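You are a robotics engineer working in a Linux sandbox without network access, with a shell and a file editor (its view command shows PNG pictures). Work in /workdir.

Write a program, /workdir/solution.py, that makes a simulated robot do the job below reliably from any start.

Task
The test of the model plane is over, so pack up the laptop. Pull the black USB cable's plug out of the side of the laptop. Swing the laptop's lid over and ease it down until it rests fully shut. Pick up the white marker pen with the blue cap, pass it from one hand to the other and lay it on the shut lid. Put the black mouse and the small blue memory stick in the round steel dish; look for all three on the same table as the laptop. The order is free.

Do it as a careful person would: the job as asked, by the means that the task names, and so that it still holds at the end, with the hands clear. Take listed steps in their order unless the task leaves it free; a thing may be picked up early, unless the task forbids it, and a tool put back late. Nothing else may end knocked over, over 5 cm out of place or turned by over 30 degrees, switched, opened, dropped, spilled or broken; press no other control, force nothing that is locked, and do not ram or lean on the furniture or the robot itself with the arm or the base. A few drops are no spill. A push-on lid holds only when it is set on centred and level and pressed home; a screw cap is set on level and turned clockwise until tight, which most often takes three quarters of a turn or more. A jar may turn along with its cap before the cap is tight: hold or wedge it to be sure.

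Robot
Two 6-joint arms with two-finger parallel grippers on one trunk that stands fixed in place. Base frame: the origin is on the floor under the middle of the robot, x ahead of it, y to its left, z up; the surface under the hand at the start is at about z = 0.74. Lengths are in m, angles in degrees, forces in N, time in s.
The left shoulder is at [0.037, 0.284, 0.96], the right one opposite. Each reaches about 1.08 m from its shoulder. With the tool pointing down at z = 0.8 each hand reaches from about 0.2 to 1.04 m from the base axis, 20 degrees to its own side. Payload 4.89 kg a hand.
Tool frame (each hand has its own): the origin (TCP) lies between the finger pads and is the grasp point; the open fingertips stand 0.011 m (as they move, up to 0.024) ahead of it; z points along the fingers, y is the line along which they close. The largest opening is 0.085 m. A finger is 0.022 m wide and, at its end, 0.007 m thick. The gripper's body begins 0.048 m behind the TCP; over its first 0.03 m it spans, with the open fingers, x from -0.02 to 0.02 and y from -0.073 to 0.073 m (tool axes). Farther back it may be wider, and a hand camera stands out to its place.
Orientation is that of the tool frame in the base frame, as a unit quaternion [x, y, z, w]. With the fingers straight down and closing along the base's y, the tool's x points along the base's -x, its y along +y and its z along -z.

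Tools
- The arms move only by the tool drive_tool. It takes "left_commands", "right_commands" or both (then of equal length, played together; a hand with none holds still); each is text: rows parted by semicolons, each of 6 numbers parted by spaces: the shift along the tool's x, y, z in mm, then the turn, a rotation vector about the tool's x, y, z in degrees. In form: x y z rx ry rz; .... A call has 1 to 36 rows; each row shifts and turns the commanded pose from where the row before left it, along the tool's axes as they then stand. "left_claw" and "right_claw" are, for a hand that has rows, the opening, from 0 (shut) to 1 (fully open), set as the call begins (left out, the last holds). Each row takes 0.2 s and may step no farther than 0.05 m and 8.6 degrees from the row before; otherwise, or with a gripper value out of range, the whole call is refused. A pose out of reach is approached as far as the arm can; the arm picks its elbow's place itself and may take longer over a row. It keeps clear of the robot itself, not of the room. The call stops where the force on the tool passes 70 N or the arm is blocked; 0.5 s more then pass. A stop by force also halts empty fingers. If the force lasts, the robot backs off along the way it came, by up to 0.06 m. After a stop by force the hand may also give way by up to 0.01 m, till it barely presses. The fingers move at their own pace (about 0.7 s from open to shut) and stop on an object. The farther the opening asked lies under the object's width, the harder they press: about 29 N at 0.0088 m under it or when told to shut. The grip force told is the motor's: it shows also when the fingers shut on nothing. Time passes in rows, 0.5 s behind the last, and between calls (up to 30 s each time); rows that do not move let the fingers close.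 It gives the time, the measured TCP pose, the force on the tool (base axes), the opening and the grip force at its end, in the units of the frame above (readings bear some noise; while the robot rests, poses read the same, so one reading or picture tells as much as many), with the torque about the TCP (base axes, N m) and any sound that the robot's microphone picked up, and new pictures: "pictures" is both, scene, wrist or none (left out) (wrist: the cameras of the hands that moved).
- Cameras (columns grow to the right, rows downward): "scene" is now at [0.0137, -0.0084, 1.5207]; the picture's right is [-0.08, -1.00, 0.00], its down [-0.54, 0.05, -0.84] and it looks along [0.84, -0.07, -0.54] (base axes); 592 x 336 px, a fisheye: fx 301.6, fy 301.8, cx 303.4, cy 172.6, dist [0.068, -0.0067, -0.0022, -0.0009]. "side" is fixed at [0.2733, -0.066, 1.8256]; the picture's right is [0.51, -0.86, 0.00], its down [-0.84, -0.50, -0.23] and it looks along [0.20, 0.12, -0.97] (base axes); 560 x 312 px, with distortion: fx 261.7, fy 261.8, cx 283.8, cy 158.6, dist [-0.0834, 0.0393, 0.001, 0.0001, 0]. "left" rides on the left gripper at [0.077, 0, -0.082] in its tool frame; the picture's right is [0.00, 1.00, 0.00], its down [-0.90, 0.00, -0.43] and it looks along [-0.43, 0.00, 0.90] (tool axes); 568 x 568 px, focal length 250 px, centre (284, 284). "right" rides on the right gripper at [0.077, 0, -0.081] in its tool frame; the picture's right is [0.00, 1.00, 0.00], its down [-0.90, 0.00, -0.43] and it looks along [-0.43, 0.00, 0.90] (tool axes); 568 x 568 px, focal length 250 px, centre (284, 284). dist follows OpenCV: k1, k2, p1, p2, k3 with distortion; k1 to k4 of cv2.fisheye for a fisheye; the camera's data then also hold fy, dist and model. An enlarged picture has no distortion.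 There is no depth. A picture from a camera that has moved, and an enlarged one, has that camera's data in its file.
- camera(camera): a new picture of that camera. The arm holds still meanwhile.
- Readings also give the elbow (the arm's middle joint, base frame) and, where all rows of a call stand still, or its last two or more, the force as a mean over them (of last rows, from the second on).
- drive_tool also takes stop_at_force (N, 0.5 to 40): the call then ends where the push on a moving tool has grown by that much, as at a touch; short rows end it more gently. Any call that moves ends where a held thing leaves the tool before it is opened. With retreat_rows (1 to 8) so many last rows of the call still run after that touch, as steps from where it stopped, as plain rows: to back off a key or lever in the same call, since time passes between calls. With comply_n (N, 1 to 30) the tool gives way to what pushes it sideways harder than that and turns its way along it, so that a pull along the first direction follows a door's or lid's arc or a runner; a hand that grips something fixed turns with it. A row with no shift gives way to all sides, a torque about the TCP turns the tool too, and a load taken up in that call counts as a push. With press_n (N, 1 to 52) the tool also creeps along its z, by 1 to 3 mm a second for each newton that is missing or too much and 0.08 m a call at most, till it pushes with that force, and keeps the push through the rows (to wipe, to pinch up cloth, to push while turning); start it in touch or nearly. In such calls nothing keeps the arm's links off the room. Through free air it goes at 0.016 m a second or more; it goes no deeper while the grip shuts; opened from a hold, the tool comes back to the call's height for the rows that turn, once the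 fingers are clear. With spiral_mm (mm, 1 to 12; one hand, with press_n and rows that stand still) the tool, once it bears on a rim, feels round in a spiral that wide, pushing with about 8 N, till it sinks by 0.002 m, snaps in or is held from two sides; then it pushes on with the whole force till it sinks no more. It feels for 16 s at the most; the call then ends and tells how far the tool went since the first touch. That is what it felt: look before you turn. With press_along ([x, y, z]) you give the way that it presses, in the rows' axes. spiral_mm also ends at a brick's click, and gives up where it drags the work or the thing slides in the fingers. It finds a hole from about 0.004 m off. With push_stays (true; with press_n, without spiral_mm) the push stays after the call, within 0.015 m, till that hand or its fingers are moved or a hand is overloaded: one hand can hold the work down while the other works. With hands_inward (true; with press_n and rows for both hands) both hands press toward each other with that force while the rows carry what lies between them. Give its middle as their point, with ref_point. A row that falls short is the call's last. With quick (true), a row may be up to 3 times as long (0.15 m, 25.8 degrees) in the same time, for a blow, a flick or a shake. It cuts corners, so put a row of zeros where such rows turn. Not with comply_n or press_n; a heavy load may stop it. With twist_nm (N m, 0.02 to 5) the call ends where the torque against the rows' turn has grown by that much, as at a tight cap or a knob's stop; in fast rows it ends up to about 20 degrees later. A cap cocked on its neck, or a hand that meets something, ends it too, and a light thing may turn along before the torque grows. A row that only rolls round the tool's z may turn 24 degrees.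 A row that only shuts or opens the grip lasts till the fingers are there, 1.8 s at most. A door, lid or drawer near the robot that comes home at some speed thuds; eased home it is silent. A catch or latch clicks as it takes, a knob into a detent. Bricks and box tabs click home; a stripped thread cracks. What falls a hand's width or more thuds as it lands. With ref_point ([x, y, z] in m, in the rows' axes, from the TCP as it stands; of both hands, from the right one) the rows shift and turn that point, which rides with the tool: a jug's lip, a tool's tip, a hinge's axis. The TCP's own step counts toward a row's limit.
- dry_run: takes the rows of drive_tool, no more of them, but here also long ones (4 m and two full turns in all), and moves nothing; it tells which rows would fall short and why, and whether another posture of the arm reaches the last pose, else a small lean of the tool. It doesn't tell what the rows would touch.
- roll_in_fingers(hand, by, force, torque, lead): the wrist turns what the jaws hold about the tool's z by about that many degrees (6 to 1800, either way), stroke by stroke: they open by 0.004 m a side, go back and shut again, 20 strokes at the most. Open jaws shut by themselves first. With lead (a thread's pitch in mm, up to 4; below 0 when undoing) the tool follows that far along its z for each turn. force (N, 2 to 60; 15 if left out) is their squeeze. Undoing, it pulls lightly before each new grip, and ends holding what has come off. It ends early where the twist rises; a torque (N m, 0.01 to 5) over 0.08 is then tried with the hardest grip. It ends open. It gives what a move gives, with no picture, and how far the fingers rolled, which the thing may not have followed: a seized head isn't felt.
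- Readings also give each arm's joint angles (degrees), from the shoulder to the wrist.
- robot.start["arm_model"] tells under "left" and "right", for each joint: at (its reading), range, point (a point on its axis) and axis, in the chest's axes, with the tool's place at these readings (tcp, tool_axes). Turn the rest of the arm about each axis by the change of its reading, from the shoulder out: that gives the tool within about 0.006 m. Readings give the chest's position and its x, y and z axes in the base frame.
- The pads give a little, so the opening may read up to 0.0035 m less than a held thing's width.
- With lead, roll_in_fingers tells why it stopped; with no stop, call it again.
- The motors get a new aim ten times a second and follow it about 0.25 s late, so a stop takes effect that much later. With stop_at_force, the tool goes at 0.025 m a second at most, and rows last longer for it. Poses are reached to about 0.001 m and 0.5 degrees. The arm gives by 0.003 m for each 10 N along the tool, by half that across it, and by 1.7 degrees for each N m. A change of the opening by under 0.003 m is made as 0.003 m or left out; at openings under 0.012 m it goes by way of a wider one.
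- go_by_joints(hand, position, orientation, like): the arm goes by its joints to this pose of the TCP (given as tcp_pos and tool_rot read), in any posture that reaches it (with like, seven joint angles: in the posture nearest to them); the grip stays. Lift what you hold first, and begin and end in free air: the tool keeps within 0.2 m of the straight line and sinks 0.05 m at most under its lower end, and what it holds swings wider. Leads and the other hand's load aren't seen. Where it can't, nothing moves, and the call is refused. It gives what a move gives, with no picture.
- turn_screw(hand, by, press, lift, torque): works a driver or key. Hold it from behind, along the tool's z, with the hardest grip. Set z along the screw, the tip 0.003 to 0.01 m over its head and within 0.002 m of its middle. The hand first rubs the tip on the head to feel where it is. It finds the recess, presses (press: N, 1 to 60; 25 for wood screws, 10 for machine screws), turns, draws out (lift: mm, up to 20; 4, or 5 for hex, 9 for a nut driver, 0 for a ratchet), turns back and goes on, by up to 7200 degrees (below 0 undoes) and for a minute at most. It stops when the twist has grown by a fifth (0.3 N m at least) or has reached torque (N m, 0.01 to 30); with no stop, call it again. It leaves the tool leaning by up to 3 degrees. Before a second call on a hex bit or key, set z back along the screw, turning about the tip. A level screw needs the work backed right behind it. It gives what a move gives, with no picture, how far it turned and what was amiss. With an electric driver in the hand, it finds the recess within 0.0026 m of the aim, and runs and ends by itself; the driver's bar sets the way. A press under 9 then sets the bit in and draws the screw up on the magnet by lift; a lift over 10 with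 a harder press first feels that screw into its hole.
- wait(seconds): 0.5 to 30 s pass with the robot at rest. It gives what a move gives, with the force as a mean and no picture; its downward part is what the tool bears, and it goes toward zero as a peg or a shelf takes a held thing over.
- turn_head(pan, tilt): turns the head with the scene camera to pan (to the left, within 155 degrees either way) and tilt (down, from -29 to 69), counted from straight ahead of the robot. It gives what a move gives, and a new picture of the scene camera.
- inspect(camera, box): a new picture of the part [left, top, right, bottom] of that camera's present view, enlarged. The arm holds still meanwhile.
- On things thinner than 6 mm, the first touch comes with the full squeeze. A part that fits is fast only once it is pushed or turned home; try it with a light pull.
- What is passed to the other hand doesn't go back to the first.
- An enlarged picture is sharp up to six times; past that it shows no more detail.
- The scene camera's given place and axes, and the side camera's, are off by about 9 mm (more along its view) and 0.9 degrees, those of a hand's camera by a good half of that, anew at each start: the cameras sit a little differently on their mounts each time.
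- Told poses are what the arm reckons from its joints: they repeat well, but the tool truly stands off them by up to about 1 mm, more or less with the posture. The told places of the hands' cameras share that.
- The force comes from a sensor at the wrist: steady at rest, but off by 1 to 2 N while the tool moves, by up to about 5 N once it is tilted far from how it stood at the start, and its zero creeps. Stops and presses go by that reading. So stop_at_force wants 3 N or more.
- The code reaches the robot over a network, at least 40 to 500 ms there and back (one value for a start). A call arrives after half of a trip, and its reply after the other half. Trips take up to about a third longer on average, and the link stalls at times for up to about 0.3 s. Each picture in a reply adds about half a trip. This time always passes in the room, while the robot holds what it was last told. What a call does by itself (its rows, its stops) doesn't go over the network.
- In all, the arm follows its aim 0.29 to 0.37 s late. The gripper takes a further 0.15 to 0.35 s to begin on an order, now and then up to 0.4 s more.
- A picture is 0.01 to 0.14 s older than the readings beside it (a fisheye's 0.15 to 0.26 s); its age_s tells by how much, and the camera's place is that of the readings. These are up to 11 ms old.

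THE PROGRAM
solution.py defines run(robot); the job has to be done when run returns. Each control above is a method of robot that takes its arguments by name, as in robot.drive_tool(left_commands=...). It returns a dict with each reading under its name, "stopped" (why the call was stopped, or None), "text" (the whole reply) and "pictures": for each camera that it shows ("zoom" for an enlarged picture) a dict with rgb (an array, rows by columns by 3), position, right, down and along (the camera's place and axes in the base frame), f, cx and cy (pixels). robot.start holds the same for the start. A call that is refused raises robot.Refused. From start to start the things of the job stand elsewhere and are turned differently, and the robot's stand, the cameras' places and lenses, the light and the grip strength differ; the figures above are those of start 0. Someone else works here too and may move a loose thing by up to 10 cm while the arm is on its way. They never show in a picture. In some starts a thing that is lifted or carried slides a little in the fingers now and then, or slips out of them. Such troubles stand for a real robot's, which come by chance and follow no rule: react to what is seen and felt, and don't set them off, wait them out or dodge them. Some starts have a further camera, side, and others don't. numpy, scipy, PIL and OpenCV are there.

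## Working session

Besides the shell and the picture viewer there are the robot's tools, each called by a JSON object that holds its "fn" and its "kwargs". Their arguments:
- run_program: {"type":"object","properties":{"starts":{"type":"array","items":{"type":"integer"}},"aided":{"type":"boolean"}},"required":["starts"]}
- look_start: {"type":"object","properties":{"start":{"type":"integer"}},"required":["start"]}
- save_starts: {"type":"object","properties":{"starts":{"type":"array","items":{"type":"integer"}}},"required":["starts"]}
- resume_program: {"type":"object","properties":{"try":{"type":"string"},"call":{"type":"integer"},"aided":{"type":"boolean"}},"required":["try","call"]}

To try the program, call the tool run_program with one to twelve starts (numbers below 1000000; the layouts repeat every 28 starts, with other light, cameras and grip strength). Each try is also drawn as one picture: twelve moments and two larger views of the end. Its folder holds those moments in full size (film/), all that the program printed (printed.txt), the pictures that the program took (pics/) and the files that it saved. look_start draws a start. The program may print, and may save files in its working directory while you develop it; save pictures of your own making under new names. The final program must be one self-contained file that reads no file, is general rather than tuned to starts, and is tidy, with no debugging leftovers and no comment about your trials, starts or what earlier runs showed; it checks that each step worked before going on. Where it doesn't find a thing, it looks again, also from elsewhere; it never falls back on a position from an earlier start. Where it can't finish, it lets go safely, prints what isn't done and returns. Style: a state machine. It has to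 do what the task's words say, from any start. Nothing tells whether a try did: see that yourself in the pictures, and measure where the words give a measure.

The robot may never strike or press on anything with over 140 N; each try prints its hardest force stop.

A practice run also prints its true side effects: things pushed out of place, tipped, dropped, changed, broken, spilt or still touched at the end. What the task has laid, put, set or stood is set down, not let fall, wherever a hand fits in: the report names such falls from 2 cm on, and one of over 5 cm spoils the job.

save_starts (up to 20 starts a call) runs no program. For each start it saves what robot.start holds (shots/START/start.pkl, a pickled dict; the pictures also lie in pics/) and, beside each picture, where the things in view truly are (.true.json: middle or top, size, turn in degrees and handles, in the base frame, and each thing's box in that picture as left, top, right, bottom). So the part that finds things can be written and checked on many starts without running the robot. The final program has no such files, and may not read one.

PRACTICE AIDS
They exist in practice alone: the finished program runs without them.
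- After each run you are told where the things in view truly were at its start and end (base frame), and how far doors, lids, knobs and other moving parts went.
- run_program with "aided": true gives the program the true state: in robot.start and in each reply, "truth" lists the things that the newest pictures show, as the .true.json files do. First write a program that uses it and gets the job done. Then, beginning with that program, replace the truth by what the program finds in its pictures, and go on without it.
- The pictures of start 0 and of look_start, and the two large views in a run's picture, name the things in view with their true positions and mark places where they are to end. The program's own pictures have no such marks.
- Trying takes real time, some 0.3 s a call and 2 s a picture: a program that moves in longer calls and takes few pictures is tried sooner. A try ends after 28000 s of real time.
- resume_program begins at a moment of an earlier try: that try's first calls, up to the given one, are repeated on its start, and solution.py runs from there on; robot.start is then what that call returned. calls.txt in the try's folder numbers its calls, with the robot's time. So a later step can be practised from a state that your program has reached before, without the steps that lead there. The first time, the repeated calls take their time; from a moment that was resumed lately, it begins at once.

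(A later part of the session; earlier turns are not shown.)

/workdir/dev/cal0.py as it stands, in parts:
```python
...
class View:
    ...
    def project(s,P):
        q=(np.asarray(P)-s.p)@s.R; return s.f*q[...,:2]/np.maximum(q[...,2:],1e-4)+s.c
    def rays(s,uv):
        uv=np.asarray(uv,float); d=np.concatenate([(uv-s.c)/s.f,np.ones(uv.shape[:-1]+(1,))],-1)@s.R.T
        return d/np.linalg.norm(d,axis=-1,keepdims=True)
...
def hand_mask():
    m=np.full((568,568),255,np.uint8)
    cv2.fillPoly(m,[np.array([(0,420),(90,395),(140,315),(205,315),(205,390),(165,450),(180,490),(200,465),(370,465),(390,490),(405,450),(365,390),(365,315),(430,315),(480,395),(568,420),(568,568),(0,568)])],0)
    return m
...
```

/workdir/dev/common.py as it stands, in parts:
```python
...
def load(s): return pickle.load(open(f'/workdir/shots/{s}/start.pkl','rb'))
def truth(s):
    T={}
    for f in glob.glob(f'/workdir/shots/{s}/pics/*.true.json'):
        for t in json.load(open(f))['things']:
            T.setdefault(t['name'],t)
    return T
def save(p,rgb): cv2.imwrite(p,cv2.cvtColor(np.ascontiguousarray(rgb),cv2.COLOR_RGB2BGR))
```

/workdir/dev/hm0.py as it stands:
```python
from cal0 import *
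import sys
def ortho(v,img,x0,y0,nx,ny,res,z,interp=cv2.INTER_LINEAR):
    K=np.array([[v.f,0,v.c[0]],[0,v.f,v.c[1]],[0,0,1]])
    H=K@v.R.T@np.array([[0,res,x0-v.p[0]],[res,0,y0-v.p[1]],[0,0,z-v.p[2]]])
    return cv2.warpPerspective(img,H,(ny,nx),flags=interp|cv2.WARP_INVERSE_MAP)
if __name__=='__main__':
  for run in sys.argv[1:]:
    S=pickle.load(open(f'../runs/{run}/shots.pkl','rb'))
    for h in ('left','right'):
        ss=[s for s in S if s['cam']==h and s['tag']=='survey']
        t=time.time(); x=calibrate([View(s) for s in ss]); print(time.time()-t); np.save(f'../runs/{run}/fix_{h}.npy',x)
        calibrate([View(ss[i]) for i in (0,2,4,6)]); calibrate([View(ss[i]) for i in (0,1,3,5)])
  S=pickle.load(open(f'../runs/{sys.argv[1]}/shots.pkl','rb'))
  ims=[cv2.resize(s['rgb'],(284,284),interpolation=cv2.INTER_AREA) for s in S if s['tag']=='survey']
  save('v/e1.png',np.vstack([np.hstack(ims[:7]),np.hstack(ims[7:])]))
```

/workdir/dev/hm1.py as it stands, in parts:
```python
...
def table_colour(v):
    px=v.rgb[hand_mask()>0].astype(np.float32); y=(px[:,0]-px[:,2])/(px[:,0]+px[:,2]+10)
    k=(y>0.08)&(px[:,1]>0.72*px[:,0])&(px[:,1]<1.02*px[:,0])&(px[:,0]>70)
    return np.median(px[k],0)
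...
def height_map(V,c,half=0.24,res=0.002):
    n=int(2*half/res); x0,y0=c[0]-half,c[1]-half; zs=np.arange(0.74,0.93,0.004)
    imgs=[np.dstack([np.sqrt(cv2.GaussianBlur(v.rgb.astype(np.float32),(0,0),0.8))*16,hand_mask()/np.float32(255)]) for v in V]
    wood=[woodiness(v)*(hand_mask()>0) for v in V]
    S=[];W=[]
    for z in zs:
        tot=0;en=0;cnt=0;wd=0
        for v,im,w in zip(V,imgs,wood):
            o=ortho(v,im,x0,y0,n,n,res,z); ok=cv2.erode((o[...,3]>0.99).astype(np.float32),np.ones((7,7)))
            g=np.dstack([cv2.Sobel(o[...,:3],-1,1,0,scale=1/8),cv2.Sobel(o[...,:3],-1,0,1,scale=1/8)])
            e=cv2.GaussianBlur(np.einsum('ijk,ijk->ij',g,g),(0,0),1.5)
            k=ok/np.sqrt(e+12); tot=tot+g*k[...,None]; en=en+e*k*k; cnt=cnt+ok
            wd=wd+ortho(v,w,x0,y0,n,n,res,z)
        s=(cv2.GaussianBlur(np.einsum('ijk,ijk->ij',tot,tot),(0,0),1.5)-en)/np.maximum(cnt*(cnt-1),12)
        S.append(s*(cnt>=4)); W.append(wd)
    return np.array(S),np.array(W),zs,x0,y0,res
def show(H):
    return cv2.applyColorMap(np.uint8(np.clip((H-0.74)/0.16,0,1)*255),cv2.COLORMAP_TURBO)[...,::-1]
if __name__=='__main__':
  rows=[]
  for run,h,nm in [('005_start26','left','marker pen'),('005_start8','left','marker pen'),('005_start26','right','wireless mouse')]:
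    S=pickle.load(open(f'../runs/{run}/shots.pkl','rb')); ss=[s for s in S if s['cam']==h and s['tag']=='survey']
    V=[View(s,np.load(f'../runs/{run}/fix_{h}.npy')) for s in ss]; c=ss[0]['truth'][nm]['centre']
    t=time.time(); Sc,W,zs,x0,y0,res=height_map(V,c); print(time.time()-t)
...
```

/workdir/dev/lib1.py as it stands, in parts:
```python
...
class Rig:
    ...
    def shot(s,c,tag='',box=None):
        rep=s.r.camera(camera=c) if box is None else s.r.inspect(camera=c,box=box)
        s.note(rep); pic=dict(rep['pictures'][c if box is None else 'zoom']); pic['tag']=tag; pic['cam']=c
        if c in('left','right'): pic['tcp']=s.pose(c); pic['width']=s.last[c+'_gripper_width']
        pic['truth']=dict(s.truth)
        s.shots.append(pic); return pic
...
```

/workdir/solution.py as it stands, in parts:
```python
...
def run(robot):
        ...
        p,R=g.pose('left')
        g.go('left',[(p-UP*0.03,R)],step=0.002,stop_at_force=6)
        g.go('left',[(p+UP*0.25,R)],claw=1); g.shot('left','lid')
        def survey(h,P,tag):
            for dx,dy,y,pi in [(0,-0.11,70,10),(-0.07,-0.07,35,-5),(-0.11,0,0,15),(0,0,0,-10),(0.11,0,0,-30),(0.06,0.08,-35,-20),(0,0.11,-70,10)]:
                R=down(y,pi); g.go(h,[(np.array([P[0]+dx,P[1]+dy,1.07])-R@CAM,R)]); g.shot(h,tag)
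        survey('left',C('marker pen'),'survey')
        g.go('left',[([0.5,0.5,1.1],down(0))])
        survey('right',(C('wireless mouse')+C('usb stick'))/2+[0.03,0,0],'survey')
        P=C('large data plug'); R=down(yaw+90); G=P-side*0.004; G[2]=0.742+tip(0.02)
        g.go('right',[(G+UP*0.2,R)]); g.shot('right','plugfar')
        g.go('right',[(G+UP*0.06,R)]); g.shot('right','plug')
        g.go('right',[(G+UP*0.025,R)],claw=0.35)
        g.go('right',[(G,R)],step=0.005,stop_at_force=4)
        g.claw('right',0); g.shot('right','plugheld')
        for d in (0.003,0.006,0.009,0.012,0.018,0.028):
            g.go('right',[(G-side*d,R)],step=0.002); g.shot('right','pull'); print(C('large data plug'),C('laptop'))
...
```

View /workdir/dev/v/e1.png

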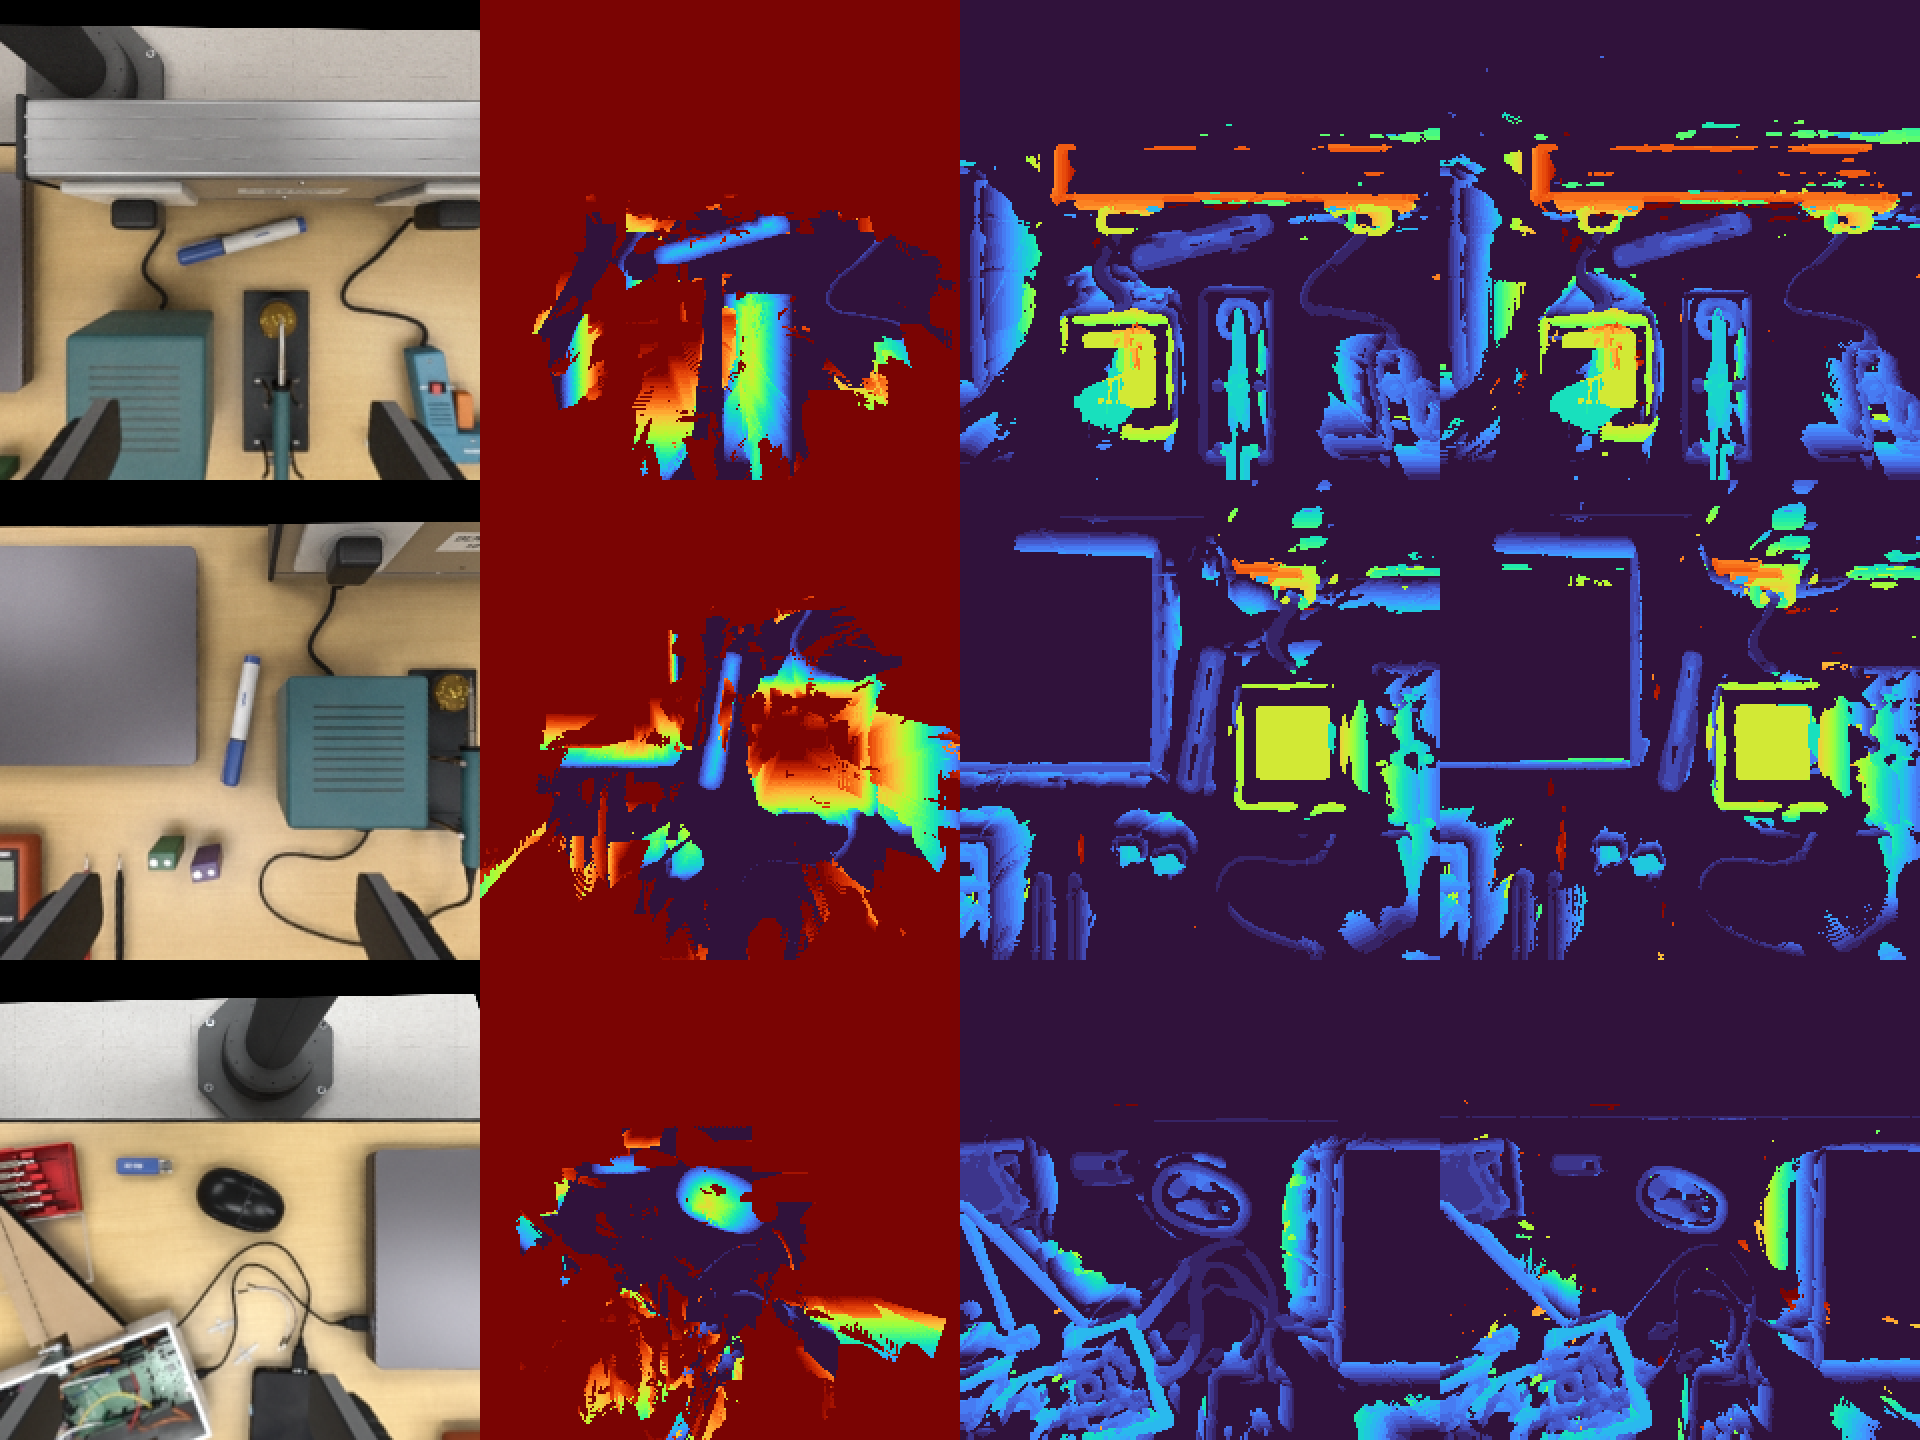

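```bash
cd /workdir/dev; cat > hm2.py <<'E'
from hm1 import *
def edge_cloud(V,c,half=0.25,res=0.002,thr=0.22):
    n=int(2*half/res); x0,y0=c[0]-half,c[1]-half; zs=np.arange(0.732,0.93,0.003)
    imgs=[np.dstack([np.sqrt(cv2.GaussianBlur(v.rgb.astype(np.float32),(0,0),0.7))*16,hand_mask()/np.float32(255)]) for v in V]
    S=[]
    for z in zs:
        tot=0;en=0;cnt=0
        for v,im in zip(V,imgs):
            o=ortho(v,im,x0,y0,n,n,res,z); ok=cv2.erode((o[...,3]>0.99).astype(np.float32),np.ones((5,5)))
            g=np.dstack([cv2.Sobel(o[...,:3],-1,1,0,scale=1/8),cv2.Sobel(o[...,:3],-1,0,1,scale=1/8)])
            e=np.einsum('ijk,ijk->ij',g,g)
            k=ok/np.sqrt(cv2.GaussianBlur(e,(0,0),2)+25); tot=tot+g*k[...,None]; en=en+e*k*k; cnt=cnt+ok
        s=cv2.GaussianBlur(np.einsum('ijk,ijk->ij',tot,tot)-en,(0,0),1.2)/np.maximum(cnt*(cnt-1),16)
        S.append(s*(cnt>=4))
    S=np.array(S); votes=np.zeros(S.shape,np.uint8); clouds=[]
    for v,im in zip(V,imgs):
        e=cv2.Canny(np.uint8(im[...,:3].clip(0,255)),22,45,L2gradient=True)&hand_mask()
        d=v.rays(np.argwhere(e)[:,::-1]); d=d[d[:,2]<-0.45]
        P=v.p+d[:,None]*((zs-v.p[2])[None,:,None]/d[:,None,2:])
        I=np.stack([np.broadcast_to(np.arange(len(zs)),P.shape[:2]),(P[...,0]-x0)/res,(P[...,1]-y0)/res])
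        s=ndi.map_coordinates(S,I,order=1); b=s.argmax(1); r=np.arange(len(b))
        ok=(s[r,b]>thr)&(I[1:].min((0,2))>0)&(I[1:].max((0,2))<n-1)|((s[r,b]>0.5))
        idx=np.rint(I[:,r,b][:,ok]).astype(int); clouds.append(idx)
        m=np.zeros(S.shape,np.uint8); m[tuple(idx)]=1; votes+=ndi.maximum_filter(m,(3,3,3))
    idx=np.hstack(clouds); H={}
    for need in (2,3,4):
        k=idx[:,votes[tuple(idx)]>=need]; h=np.full((n,n),0.74); np.maximum.at(h,(k[1],k[2]),zs[k[0]]); H[need]=h
    return H,x0,y0,res
if __name__=='__main__':
  rows=[]
  for run,h,nm in [('005_start26','left','marker pen'),('005_start8','left','marker pen'),('005_start26','right','wireless mouse')]:
    S=pickle.load(open(f'../runs/{run}/shots.pkl','rb')); ss=[s for s in S if s['cam']==h and s['tag']=='survey']
    V=[View(s,np.load(f'../runs/{run}/fix_{h}.npy')) for s in ss]; c=ss[0]['truth'][nm]['centre']
    t=time.time(); H,x0,y0,res=edge_cloud(V,c); print(time.time()-t); n=len(H[2])
    o=ortho(V[3],V[3].rgb,x0,y0,n,n,res,0.76)
    rows.append(np.hstack([o,show(H[2]),show(H[3]),show(H[4])]))
  save('v/e1.png',cv2.resize(np.vstack(rows),None,fx=2,fy=2,interpolation=cv2.INTER_NEAREST))
E
python3 hm2.py
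```

```text
2.9174818992614746
2.7437822818756104
2.8406965732574463
```

View /workdir/dev/v/e1.png

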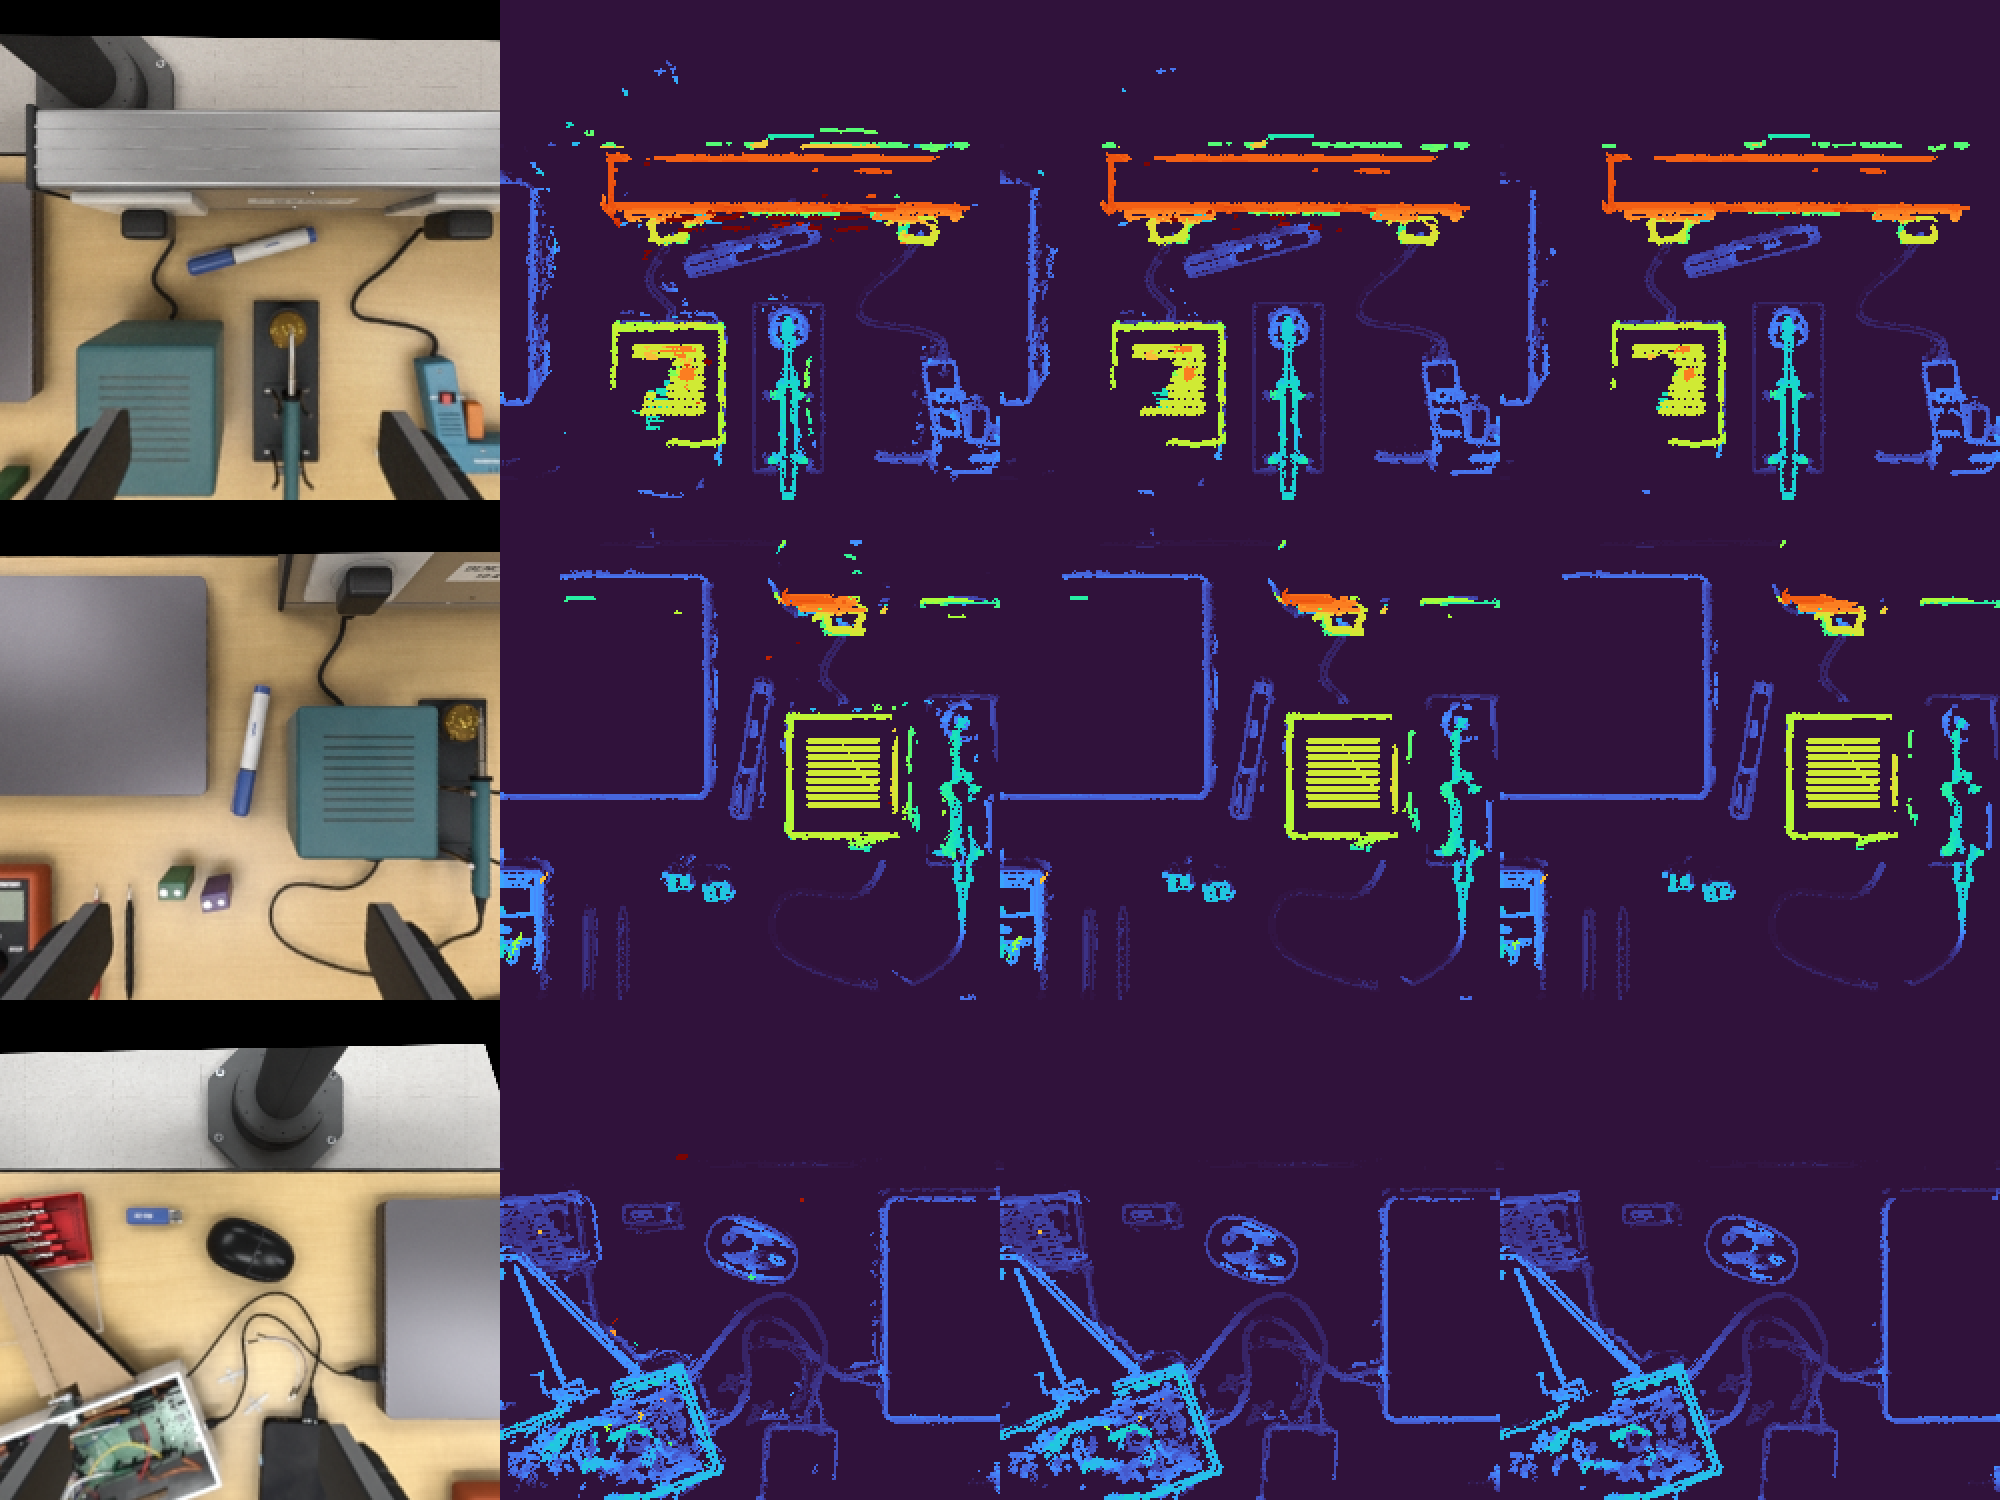

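```bash
cd /workdir/dev; cat > col.py <<'E'
from hm1 import *
def patch(v,P,r=1):
    u=np.rint(v.project(P)).astype(int); 
    if not(r<=u[0]<568-r and r<=u[1]<310): return None
    return np.median(v.rgb[u[1]-r:u[1]+r+1,u[0]-r:u[0]+r+1].reshape(-1,3),0)
def hd(d): return np.array([np.cos(np.radians(d)),np.sin(np.radians(d)),0])
D={}
for s in range(40):
    d=load(s); T=truth(s)
    for h in('left','right'):
        v=View(d['pictures'][h]); t=table_colour(v); D.setdefault('table',[]).append((t,t))
        L=T['laptop']; c=patch(v,np.array(L['centre'])+hd(L['yaw']-90)*-0.06+hd(L['yaw'])*(0.1 if h=='left' else -0.1),3)
        if c is not None: D.setdefault('laptop',[]).append((c,t))
        for n,hh in(('usb stick','right'),('marker pen','left'),('wireless mouse','right')):
            if h!=hh: continue
            u=np.rint(v.project(T[n]['centre'])).astype(int); w=v.rgb[max(0,u[1]-45):u[1]+45,max(0,u[0]-30):u[0]+30].reshape(-1,3).astype(float)
            if n=='wireless mouse': D.setdefault(n,[]).append((np.median(w[np.argsort(w.sum(1))[:700]],0),t))
            else: D.setdefault(n,[]).append((np.median(w[np.argsort(w[:,0]-w[:,2])[:120]],0),t))
        if h=='left':
            c=patch(v,np.array(T['marker pen']['centre'])-hd(T['marker pen']['yaw'])*0.0,1)
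            if c is not None: D.setdefault('body',[]).append((c,t))
for n,a in D.items():
    c=np.array([x[0] for x in a]); t=np.array([x[1] for x in a]); hsv=cv2.cvtColor(np.float32(c/255)[None],cv2.COLOR_RGB2HSV)[0]
    q=lambda x:np.percentile(x,[0,5,50,95,100]).round(2)
    print(n,len(a),'hue',q(hsv[:,0]),'sat',q(hsv[:,1]),'yel',q((c[:,0]-c[:,2])/(c[:,0]+c[:,2]+10)),'G/tG',q(c[:,1]/t[:,1]),'G',q(c[:,1]))
E
python3 col.py
```

```text
table 80 hue [33.41 33.93 37.31 42.31 50.89] sat [0.27 0.31 0.38 0.43 0.45] yel [0.15 0.18 0.23 0.27 0.28] G/tG [1. 1. 1. 1. 1.] G [124.   146.95 175.   200.05 242.  ]
laptop 78 hue [  0.     7.19 256.07 348.   352.5 ] sat [0.01 0.03 0.06 0.15 0.28] yel [-0.15 -0.06  0.01  0.06  0.08] G/tG [0.49 0.51 0.56 0.69 0.89] G [ 66.    81.7  101.   125.15 146.  ]
marker pen 40 hue [  3.75 219.93 222.46 224.88 225.  ] sat [0.04 0.46 0.53 0.62 0.64] yel [-0.45 -0.43 -0.34 -0.29  0.02] G/tG [0.44 0.46 0.51 0.57 0.96] G [ 67.    72.95  90.   112.57 173.5 ]
body 39 hue [ 24.71  27.22  45.   221.14 240.  ] sat [0.01 0.01 0.07 0.24 0.38] yel [-0.13 -0.04  0.03  0.12  0.23] G/tG [0.49 0.78 1.21 1.31 1.44] G [ 87.  138.1 205.  240.2 254. ]
usb stick 40 hue [ 37.17 213.91 222.76 225.02 226.09] sat [0.29 0.42 0.51 0.57 0.62] yel [-0.43 -0.38 -0.33 -0.24  0.26] G/tG [0.5  0.52 0.57 0.62 0.96] G [ 66.    85.55  99.   118.75 186.  ]
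wireless mouse 40 hue [  0.    0.   30.  124.5 240. ] sat [0.   0.04 0.16 0.31 0.37] yel [-0.04 -0.    0.07  0.14  0.18] G/tG [0.09 0.1  0.12 0.13 0.15] G [12.   16.   21.5  26.05 30.  ]
```

```bash
cd /workdir/dev; cat > t3.py <<'E'
from hm1 import *
def hd(d): return np.array([np.cos(np.radians(d)),np.sin(np.radians(d)),0])
def plane(v,c,yaw,w,h,res):
    ex,ey=hd(yaw),-hd(yaw+90); o=np.array(c)-ex*(w/2-0.5)*res-ey*(h/2-0.5)*res
    K=np.array([[v.f,0,v.c[0]],[0,v.f,v.c[1]],[0,0,1]])
    im=cv2.warpPerspective(v.rgb,K@v.R.T@np.array([ex*res,ey*res,o-v.p]).T,(w,h),flags=cv2.INTER_CUBIC|cv2.WARP_INVERSE_MAP)
    for k in range(-10,11):
        x=int(w/2+k*0.01/res); y=int(h/2+k*0.01/res)
        cv2.line(im,(x,h//2-4),(x,h//2+4),(255,0,0)); cv2.line(im,(w//2-4,y),(w//2+4,y),(255,0,0))
    return im
run='005_start26'; S=pickle.load(open(f'../runs/{run}/shots.pkl','rb')); F={h:np.load(f'../runs/{run}/fix_{h}.npy') for h in('left','right')}
get=lambda t,i=0:[s for s in S if s['tag']==t][i]
T=get('plugfar')['truth']; T0=truth(26)
def P(tag,n,res,i=0,dz=0,dy=0):
    s=get(tag,i); return plane(View(s,F[s['cam']]),np.array(T0[n]['centre'])+[0,0,dz],T0[n]['yaw']+dy,620,420,res)
ims=[P('usb stick','usb stick',0.00015),P('survey','marker pen',0.00025,3),P('wireless mouse far','wireless mouse',0.0002,dz=-0.005),P('plug','large data plug',0.00015,dz=0.002,dy=90),P('dish','steel parts dish',0.0004,dz=0.021),P('wireless mouse','wireless mouse',0.0002,dz=-0.005)]
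save('v/e1.png',np.vstack([np.hstack(ims[:3]),np.hstack(ims[3:])]))
E
python3 t3.py
```

```text
(no output)
```

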